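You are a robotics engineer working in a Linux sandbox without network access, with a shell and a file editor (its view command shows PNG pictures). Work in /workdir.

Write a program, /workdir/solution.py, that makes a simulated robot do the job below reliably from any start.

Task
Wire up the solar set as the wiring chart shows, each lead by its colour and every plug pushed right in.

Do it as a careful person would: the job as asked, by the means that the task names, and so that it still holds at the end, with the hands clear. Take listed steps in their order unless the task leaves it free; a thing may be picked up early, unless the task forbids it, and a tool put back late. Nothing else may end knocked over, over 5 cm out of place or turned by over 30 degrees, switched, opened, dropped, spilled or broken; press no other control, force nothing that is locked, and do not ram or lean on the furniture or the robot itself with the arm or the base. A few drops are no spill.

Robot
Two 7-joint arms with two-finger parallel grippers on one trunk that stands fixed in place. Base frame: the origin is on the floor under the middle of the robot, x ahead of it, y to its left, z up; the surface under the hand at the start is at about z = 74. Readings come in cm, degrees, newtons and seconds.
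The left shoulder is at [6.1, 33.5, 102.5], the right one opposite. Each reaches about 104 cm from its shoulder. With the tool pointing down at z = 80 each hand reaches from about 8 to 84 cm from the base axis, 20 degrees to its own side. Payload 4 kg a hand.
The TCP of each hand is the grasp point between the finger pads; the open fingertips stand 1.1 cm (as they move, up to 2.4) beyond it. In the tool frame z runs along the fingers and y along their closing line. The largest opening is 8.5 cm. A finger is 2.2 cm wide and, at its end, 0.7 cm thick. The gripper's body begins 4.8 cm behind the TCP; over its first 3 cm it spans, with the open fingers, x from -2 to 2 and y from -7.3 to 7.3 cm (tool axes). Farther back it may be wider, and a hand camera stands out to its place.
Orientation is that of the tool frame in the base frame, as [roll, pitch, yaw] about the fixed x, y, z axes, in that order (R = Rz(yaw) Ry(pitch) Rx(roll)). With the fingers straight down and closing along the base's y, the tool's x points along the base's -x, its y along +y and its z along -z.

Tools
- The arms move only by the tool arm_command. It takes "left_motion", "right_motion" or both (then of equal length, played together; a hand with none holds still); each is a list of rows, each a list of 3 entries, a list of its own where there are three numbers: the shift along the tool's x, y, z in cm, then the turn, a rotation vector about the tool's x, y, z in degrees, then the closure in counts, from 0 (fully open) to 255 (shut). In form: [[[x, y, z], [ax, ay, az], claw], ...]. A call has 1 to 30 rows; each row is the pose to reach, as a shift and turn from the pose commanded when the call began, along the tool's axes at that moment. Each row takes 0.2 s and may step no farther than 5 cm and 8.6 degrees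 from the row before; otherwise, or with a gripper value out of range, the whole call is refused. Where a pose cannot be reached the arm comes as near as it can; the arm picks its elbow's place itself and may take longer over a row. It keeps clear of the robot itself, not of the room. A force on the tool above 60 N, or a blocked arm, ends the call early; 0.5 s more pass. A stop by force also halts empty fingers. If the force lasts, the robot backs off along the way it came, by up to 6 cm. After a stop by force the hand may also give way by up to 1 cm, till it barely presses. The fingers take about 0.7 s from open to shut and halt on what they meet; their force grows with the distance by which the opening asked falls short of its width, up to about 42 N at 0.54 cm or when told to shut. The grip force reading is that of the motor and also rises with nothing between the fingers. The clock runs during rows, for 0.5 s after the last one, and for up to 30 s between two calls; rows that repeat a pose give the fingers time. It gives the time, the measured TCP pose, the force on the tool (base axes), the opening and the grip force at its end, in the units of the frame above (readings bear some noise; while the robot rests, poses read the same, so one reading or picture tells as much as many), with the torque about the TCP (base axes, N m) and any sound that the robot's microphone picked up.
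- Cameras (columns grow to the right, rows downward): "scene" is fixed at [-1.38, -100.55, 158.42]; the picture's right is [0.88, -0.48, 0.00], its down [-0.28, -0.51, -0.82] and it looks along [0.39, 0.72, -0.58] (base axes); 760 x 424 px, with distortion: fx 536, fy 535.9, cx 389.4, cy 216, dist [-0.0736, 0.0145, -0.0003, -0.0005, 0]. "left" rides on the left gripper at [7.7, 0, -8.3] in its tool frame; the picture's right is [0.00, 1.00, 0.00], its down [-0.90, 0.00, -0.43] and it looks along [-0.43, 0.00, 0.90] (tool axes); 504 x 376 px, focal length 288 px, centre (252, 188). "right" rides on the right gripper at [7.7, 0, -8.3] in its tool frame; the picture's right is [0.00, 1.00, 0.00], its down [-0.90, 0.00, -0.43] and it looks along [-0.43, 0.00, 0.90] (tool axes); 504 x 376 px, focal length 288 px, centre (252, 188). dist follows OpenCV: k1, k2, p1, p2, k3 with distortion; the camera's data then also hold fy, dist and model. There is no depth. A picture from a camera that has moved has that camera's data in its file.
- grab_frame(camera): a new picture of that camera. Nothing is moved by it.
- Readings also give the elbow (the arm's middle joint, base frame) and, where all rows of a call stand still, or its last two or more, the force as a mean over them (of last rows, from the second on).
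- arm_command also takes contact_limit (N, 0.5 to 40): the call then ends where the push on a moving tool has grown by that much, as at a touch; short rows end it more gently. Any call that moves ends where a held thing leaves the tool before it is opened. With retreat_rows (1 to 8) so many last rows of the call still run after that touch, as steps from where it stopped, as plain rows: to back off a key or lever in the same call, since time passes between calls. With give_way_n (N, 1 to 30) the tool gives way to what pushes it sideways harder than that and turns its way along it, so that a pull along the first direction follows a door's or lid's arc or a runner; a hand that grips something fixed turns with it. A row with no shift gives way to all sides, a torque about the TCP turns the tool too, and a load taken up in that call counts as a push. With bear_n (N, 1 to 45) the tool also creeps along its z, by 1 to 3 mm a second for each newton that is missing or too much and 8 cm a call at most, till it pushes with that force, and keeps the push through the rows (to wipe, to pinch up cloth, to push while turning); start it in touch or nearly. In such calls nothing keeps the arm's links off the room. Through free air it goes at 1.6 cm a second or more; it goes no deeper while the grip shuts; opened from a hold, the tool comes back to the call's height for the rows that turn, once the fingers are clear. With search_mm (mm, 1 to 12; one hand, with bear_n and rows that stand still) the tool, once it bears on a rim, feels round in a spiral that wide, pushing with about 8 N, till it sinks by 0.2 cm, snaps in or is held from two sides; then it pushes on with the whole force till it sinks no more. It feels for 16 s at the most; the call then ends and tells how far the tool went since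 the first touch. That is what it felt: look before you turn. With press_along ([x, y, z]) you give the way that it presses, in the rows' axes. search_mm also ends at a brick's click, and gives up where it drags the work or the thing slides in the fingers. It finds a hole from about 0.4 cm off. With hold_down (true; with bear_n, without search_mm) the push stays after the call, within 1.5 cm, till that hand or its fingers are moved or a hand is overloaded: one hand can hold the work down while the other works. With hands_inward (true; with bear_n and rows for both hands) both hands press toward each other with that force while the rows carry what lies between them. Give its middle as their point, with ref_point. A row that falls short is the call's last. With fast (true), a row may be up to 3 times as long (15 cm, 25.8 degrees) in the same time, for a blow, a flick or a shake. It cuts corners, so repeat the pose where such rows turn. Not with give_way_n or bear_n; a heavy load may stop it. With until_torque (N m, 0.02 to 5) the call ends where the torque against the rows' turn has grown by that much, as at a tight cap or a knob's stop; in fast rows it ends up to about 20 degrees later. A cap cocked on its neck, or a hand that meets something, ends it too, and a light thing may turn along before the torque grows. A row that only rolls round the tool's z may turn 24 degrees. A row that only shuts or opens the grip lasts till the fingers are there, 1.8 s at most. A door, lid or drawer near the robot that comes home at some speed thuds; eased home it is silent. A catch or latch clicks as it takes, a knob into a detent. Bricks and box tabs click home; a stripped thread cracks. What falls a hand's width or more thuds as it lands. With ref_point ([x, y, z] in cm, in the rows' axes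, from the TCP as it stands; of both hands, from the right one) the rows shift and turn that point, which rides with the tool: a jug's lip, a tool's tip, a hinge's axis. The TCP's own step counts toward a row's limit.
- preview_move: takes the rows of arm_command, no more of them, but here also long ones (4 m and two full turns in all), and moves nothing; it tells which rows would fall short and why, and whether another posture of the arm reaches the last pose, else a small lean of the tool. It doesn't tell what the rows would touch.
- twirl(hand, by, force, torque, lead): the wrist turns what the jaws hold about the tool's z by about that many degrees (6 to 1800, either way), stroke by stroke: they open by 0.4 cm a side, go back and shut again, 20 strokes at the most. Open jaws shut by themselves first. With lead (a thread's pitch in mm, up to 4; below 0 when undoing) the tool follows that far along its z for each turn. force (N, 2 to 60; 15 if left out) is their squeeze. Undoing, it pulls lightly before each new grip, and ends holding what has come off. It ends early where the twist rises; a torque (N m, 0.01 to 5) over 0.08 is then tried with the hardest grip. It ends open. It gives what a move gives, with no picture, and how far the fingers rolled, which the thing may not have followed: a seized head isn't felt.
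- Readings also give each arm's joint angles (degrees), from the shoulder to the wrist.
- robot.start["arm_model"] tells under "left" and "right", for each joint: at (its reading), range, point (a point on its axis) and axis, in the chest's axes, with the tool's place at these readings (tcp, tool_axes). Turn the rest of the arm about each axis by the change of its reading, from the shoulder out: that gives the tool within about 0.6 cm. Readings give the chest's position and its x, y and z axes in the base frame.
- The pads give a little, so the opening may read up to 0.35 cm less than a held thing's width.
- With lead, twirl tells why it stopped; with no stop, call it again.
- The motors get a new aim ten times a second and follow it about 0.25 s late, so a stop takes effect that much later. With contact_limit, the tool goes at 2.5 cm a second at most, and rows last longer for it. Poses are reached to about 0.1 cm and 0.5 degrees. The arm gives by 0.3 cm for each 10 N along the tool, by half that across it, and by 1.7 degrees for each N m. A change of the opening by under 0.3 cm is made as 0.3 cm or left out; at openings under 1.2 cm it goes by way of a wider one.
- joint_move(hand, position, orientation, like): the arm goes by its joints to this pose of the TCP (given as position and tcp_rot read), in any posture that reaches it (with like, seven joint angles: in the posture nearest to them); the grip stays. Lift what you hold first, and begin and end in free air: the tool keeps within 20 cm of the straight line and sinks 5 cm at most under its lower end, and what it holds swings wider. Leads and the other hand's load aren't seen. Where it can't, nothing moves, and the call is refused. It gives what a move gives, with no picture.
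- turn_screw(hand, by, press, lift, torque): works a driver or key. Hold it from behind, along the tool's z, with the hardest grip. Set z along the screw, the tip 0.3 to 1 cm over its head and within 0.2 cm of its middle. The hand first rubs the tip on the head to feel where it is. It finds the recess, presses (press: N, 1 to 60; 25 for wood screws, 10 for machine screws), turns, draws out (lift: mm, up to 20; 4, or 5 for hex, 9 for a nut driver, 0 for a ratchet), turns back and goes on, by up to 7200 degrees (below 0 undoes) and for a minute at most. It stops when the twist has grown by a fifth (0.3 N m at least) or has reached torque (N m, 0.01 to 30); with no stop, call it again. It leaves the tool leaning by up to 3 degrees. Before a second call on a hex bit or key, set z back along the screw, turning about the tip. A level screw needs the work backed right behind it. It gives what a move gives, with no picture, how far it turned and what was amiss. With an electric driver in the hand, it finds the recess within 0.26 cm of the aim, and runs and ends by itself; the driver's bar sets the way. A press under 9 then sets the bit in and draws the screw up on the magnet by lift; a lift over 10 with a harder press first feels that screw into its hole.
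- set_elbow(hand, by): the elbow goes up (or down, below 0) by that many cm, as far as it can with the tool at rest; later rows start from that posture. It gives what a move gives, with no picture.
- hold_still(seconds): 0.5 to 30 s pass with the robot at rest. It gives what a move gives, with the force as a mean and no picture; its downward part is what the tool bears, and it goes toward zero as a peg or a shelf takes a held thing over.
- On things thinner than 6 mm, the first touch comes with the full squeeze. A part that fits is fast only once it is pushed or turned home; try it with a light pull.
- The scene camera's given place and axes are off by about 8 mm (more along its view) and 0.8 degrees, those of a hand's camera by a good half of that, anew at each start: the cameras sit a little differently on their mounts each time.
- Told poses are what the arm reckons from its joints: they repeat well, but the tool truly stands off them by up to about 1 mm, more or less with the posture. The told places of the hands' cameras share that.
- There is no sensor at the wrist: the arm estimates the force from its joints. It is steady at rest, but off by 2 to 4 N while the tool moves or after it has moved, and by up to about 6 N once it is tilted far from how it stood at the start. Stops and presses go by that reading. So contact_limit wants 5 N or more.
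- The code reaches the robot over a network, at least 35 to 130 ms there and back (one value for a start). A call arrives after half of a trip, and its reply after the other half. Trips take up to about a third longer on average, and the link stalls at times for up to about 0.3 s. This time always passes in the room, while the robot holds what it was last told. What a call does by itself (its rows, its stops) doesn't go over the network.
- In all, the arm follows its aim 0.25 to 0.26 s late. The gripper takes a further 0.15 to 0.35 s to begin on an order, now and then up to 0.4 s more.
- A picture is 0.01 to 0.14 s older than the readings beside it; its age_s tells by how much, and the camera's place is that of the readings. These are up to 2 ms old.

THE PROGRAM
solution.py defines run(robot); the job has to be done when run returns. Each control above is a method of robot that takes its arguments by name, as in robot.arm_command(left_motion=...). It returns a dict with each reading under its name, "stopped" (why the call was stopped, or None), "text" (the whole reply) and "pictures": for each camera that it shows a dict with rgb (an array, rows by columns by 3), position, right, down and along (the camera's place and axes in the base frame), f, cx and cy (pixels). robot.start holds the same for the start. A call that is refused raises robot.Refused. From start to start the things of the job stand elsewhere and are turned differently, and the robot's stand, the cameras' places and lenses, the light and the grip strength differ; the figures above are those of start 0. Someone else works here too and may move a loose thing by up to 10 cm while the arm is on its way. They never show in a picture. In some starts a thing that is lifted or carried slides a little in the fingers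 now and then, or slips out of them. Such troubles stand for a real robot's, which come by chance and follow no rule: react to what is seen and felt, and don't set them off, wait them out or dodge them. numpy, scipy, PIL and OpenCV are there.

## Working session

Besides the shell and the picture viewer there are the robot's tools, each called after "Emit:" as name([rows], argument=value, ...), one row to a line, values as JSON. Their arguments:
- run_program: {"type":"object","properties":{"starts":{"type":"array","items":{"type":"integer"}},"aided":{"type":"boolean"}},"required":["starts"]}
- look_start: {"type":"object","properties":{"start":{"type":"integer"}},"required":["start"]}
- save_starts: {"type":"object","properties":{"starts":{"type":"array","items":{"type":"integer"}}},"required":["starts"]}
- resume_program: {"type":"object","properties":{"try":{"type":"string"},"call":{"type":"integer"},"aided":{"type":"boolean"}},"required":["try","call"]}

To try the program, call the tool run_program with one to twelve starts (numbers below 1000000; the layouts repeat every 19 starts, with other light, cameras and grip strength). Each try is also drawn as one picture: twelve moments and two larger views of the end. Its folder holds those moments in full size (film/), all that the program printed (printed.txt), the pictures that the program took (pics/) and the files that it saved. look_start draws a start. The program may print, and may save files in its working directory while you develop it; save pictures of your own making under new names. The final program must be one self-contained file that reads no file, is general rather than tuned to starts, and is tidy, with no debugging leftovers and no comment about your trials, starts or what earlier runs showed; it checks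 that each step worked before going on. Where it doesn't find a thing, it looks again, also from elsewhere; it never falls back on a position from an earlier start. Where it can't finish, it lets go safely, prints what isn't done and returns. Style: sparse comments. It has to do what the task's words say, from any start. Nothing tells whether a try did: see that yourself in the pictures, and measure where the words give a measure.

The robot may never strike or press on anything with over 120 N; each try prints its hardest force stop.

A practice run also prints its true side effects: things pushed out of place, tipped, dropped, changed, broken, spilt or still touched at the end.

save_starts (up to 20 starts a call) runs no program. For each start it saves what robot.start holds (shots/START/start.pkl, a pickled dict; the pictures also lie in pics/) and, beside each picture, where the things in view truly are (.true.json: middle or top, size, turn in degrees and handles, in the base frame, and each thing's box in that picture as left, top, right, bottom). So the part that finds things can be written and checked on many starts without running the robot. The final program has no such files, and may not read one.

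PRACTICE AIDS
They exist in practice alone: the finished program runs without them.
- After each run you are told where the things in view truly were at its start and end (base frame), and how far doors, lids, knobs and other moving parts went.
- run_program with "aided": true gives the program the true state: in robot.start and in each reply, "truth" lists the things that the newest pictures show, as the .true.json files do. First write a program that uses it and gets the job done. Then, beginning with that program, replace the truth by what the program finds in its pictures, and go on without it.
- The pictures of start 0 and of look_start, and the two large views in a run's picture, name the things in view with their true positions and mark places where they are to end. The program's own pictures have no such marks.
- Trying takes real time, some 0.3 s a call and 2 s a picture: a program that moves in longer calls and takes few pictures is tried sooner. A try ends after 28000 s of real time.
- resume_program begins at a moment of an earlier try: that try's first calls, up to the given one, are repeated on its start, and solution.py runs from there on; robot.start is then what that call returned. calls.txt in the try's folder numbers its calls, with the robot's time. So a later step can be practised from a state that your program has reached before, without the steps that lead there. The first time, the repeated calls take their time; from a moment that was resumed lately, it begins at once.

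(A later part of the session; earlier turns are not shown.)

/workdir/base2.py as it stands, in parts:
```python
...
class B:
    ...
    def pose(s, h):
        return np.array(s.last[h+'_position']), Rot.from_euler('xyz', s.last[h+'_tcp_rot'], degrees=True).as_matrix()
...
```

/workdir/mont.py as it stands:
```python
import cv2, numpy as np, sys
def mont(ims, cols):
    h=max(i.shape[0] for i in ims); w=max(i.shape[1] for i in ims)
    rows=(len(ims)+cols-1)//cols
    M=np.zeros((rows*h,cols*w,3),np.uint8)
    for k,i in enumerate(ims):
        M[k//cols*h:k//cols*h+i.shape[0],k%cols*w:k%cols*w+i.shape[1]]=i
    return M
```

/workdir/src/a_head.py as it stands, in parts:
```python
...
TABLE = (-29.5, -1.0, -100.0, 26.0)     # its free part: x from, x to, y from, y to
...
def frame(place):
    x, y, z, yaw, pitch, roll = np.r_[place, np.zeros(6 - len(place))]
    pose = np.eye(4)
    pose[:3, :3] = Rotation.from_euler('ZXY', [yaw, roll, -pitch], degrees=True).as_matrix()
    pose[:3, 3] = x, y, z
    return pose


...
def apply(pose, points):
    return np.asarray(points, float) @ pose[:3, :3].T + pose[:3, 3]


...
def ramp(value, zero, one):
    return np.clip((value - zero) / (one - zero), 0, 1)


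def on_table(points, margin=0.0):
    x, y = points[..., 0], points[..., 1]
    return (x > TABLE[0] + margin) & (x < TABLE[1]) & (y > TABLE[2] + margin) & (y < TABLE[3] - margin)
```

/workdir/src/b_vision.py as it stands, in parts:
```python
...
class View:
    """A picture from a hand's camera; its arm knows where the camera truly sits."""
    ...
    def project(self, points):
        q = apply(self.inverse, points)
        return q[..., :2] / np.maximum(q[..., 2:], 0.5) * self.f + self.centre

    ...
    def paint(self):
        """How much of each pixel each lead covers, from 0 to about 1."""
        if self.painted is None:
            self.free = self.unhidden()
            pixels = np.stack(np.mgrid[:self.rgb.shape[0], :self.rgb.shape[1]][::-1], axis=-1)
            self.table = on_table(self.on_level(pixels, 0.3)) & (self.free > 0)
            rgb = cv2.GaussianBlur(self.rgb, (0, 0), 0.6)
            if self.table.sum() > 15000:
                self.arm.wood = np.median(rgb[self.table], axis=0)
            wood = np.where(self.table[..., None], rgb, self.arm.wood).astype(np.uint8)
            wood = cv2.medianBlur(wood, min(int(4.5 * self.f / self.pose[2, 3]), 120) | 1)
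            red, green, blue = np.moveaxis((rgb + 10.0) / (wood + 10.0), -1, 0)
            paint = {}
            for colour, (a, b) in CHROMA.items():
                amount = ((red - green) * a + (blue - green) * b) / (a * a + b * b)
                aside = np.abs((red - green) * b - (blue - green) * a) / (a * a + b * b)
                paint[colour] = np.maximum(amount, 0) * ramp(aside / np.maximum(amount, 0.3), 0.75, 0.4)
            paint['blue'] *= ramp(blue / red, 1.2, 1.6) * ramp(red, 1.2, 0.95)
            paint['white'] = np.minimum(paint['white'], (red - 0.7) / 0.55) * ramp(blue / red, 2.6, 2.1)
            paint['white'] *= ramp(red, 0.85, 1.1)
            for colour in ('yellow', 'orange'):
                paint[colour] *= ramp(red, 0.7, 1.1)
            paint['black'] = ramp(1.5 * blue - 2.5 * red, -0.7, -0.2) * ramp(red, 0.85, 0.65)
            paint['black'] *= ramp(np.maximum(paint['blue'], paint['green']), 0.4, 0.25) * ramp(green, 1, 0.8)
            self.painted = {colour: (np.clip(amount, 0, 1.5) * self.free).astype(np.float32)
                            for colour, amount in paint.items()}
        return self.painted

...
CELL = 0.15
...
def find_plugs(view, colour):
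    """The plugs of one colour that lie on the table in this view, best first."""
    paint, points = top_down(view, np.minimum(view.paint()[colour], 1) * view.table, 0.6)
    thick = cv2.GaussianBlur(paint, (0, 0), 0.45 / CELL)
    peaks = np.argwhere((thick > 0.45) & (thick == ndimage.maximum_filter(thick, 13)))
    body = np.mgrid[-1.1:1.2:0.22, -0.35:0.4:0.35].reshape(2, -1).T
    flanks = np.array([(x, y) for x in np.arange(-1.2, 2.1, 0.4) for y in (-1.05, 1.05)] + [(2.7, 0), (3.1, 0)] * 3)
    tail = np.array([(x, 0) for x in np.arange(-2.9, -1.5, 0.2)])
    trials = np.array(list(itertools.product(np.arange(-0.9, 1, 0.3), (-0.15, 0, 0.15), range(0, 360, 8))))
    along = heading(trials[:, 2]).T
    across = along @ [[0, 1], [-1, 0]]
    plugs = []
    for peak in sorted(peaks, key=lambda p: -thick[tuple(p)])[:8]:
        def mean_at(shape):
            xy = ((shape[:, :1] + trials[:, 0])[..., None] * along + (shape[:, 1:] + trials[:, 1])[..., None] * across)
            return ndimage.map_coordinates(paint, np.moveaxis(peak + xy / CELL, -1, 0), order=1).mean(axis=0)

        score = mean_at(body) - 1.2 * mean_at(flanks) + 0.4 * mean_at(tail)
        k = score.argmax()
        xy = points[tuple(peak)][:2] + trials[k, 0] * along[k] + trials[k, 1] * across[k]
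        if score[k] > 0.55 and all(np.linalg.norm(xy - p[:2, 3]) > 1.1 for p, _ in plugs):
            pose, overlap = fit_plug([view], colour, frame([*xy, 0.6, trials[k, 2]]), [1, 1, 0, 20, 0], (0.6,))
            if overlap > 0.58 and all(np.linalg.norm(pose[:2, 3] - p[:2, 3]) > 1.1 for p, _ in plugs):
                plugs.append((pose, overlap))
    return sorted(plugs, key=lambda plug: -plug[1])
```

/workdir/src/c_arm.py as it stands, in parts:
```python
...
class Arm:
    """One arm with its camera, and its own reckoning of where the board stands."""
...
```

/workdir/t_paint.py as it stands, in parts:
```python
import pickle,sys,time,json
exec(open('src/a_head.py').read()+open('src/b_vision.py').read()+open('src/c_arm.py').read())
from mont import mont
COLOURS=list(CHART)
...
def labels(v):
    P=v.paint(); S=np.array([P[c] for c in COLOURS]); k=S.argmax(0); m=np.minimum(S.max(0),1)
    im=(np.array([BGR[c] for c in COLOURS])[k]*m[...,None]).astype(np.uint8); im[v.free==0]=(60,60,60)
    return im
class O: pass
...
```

View /workdir/view/a.png

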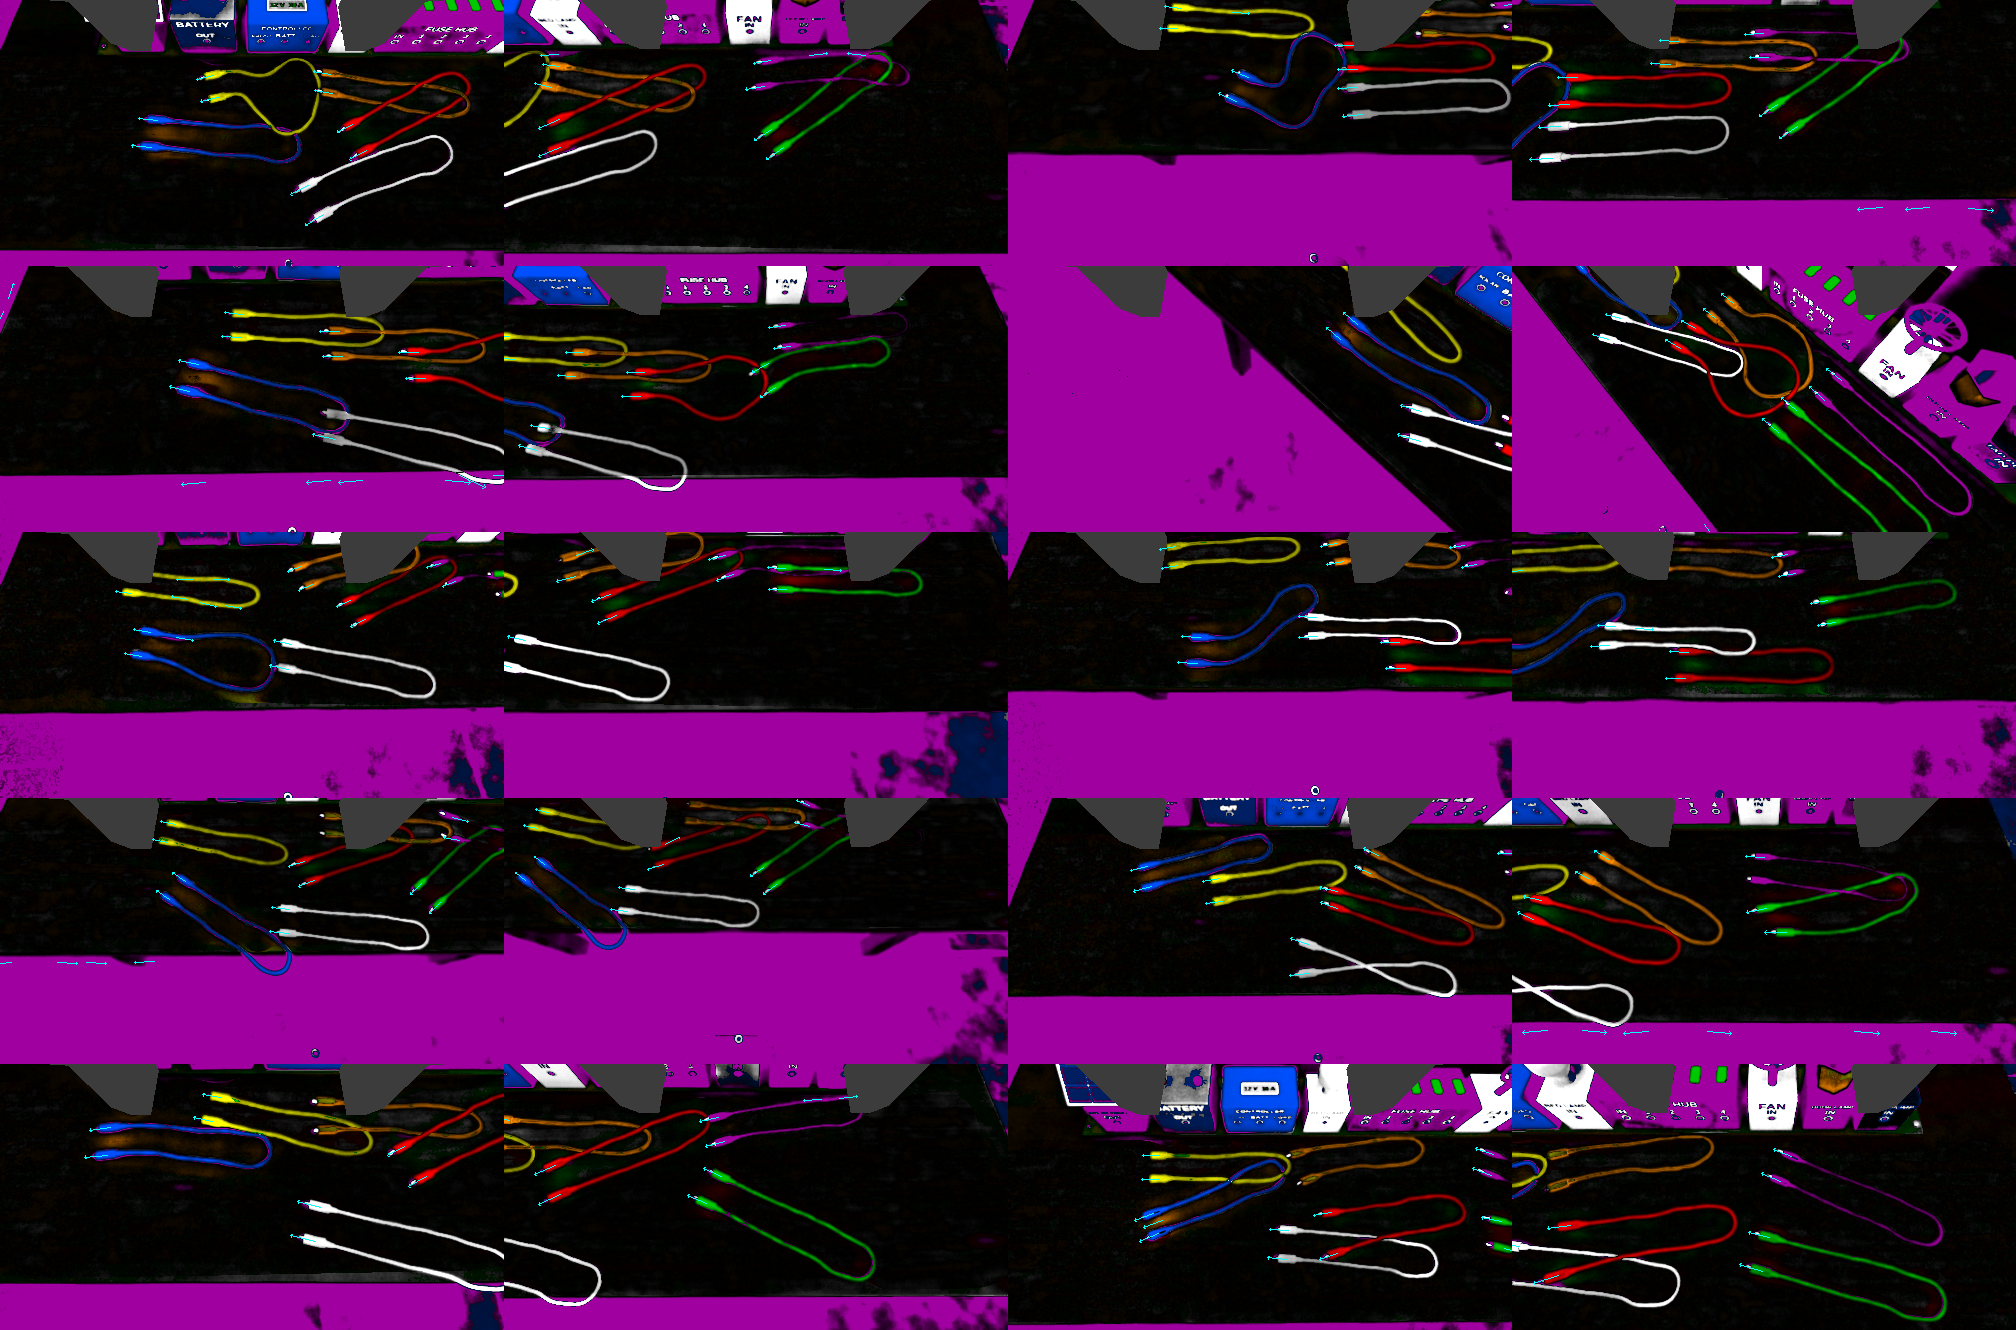

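```bash
cd /workdir && python3 - <<'EOF'
s=open('src/b_vision.py').read()
a=s.index("            wood = np.where(self.table"); b=s.index("            paint = {}")
s=s[:a]+'''            ratio = (rgb + 10.0) / (self.arm.wood + 10.0)
            light = np.where(self.table, np.minimum(ratio.mean(axis=2), 2.5), 1)
            light = cv2.medianBlur((100 * light).astype(np.uint8), min(int(4.5 * self.f / self.pose[2, 3]), 120) | 1)
            red, green, blue = np.moveaxis(ratio, -1, 0) / np.maximum(light / 100, 0.5)
'''+s[b:]
s=s.replace("""            for colour in ('yellow', 'orange'):
""","""            glossy = ramp(red, 1.1, 1.65) * ramp(red - np.maximum(green, blue), 0, 0.12) * ramp(green, 0.95, 1.1)
            paint['orange'] = np.maximum(paint['orange'], glossy)
            for colour in ('yellow', 'orange'):
""")
s=s.replace("np.minimum(view.paint()[colour], 1) * view.table, 0.6)","np.minimum(view.paint()[colour], 1), 0.6, (TABLE[0] - 3, 2, *TABLE[2:]))")
s=s.replace("(thick > 0.45) & (thick == ndimage.maximum_filter(thick, 13)))","(thick > 0.45) & (thick == ndimage.maximum_filter(thick, 13)) & on_table(points, 0.5))")
s=s.replace("thick = cv2.GaussianBlur(paint, (0, 0), 0.45 / CELL)","thick = cv2.GaussianBlur(paint, (0, 0), 0.45 / CELL) - 0.7 * cv2.GaussianBlur(paint, (0, 0), 1.5 / CELL)").replace("(thick > 0.45)","(thick > 0.3)")
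open('src/b_vision.py','w').write(s)
EOF
python3 t_paint.py | cut -c1-200 | tail -22
cat > t_near.py <<'EOF'
from t_paint import *
cal,S=pickle.load(open('cal0.pkl','rb'))
s=pickle.load(open('shots/0/start.pkl','rb'))
cell=O(); cell.robot=O(); cell.robot.start=s; cell.reply=s
ims=[]
for r,idx in (('002',[1,3,4,5]),('003',[3,5,8,12])):
    L=[l for l in pickle.load(open(f'runs/{r}_start0/log.pkl','rb')) if l[0] in('left','right')]
    for i in idx:
        l=L[i]; a=Arm(cell,l[0]); a.board=frame([61.88,31.15,74,0]); a.wood=np.array([148,114,81])
        c=cal[l[0]]; a.camera_error=np.r_[c[:3],c[5],-c[4],c[3],c[6]]
        v=View(a,l[2]); im=labels(v); out=[]
        for col in COLOURS:
            for p,o in find_plugs(v,col):
                q=v.project(apply(p,[[0,0,0],[3,0,0]])).astype(int); cv2.arrowedLine(im,tuple(q[0]),tuple(q[1]),(255,255,0),1)
                out.append('%s%.2f%s'%(col[:3],o,np.round(apply(a.board,p[:3,3])[:2],1)))
        print(r,i,' '.join(out)); ims+=[v.rgb[::-1,::-1,::-1],im[::-1,::-1]]
cv2.imwrite('view/b.png',mont(ims,4))
EOF
python3 t_near.py
```

```text
8 left yel0.89 yel0.88 red0.87 red0.85 red0.60 red0.59!!! whi0.79 whi0.79 blu0.89 blu0.87 0.4
8 right red0.91 red0.91 bla0.74 bla0.72 bla0.64!!! bla0.62 ora0.76 ora0.67!!! ora0.64 ora0.61!!! gre0.86 gre0.86 0.3
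9 left yel0.86 yel0.85 red0.85 red0.84 bla0.65 whi0.76 whi0.74 blu0.84 blu0.83 ora0.61!!! gre0.84!!! gre0.84 0.3
9 right red0.91 red0.91 bla0.72 bla0.65 whi0.68 ora0.60!!! gre0.86 gre0.86 0.3
10 left yel0.88 yel0.86 yel0.61!!! yel0.58 yel0.58!!! red0.86 red0.84 whi0.82 whi0.62 blu0.89 blu0.85 ora0.84 ora0.84 ora0.66!!! ora0.63 0.3
10 right red0.88 red0.86 bla0.75 bla0.72 ora0.87 ora0.87 gre0.83 gre0.82 0.3
11 left yel0.85 yel0.83 yel0.59!!! red0.86 red0.84 whi0.82 blu0.85 blu0.84 0.3
11 right yel0.71 yel0.69!!! yel0.65 red0.89 red0.85 bla0.64 bla0.63 whi0.81 whi0.80 whi0.61!!! ora0.88 ora0.88 gre0.85 gre0.81 0.3
12 left yel0.85 yel0.84 yel0.61!!! red0.88 red0.87 whi0.83 whi0.81 blu0.93 blu0.91 ora0.85 ora0.82 ora0.65!!! ora0.63 ora0.61 0.4
12 right red0.90 red0.89 bla0.73 bla0.70 whi0.85 whi0.83 ora0.86 ora0.84 gre0.84 gre0.81 0.3
13 left yel0.62!!! yel0.62 yel0.62!!! yel0.60!!! yel0.59 yel0.59!!! red0.84 red0.84 bla0.75 bla0.73 whi0.76 whi0.76 blu0.83 blu0.81 ora0.84 ora0.80 ora0.61 0.4
13 right yel0.58 red0.90 red0.89 red0.58!!! bla0.68 bla0.67 bla0.63!!! whi0.59 whi0.58!!! ora0.84 ora0.74 ora0.59!!! gre0.85 gre0.82 0.4
14 left yel0.78 yel0.74 yel0.65!!! yel0.65 yel0.64!!! yel0.61!!! yel0.59!!! red0.88 red0.87 bla0.64 bla0.60 whi0.80 whi0.78 whi0.61 whi0.60 blu0.87 ora0.85 ora0.65!!! gre0.88 gre0.87 0.4
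14 right yel0.85 yel0.78 yel0.65!!! yel0.63!!! yel0.61!!! red0.91 red0.90 bla0.70 bla0.69 whi0.82 whi0.81 ora0.70 ora0.62!!! gre0.85 gre0.85 0.4
15 left yel0.86 yel0.75 yel0.63!!! yel0.58!!! red0.87 red0.86 bla0.71 whi0.83 whi0.82 blu0.88 blu0.87 ora0.84 ora0.81 0.4
15 right yel0.69 yel0.69!!! yel0.69 yel0.66!!! yel0.63!!! red0.90 red0.90 bla0.70 bla0.69 whi0.80 whi0.77 gre0.87 gre0.87 0.3
16 left yel0.86 yel0.84 red0.85 red0.83 whi0.84 blu0.90 blu0.88 ora0.84 ora0.82 ora0.64!!! ora0.61 ora0.61!!! ora0.60!!! 0.3
16 right red0.90 red0.89 bla0.73 bla0.70 whi0.82 whi0.78 ora0.84 ora0.80 ora0.62!!! gre0.85 gre0.83 0.4
17 left yel0.79 yel0.64!!! yel0.62!!! yel0.58 red0.86 red0.83 bla0.72 bla0.67 whi0.79 whi0.78 blu0.91 blu0.86 ora0.85 ora0.80 ora0.62!!! 0.4
17 right yel0.70 yel0.66 yel0.65!!! yel0.60!!! red0.90 red0.90 bla0.67 bla0.64 whi0.80 whi0.78 ora0.86 gre0.67!!! gre0.66 gre0.59!!! 0.3
18 left yel0.82 yel0.81 yel0.67 yel0.59 yel0.59!!! red0.87 red0.86 bla0.69!!! whi0.77 whi0.77 blu0.86 blu0.85 ora0.86 ora0.84 0.3
18 right yel0.64!!! yel0.63 yel0.63 yel0.61!!! red0.91 red0.91 bla0.73 bla0.68 whi0.85 whi0.84 ora0.88 ora0.83 ora0.65!!! ora0.62!!! gre0.89 gre0.86 0.3
002 1 yel0.87[54. 18.] yel0.85[58.1 19.1] ora0.80[58.6 -1.1] ora0.78[54.9 -0.7]
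002 3 red0.69[50. -4.] ora0.83[54.9 -0.1] ora0.82[58.6 -0.5]
002 4 yel0.86[58.1 18.9] yel0.79[53.9 17.9] blu0.84[50.1 27.4] blu0.82[45.9 27.7]
002 5 yel0.78[58. 19.] bla0.68[54.2 29.3] bla0.65[44.4 35.5] bla0.62[56.8 36.7] bla0.62[44.9 37.9] whi0.95[53.8 30.5] whi0.86[47.1 31. ] blu0.80[45.8 27.7] blu0.72[50.  26.6]
003 3 yel0.85[54. 18.] yel0.80[58.2 19. ] ora0.70[58.5 -0.9] ora0.68[54.8 -0.6]
003 5 yel0.84[54.  18.1] yel0.81[58.1 19.1] ora0.81[54.9 -0.4] ora0.68[58.6 -0.7]
003 8 yel0.79[54.  18.4] yel0.76[58.2 19.5] red0.85[49.6 -3.1] blu0.61[49.7 24. ] ora0.84[54.9 -0.2] ora0.79[58.6 -0.5]
003 12 bla0.86[ 54.7 -33.6] bla0.73[ 59.3 -34.9] bla0.71[ 59.9 -52.5] bla0.70[ 60.2 -48.6] bla0.68[ 60.2 -44.7]
```

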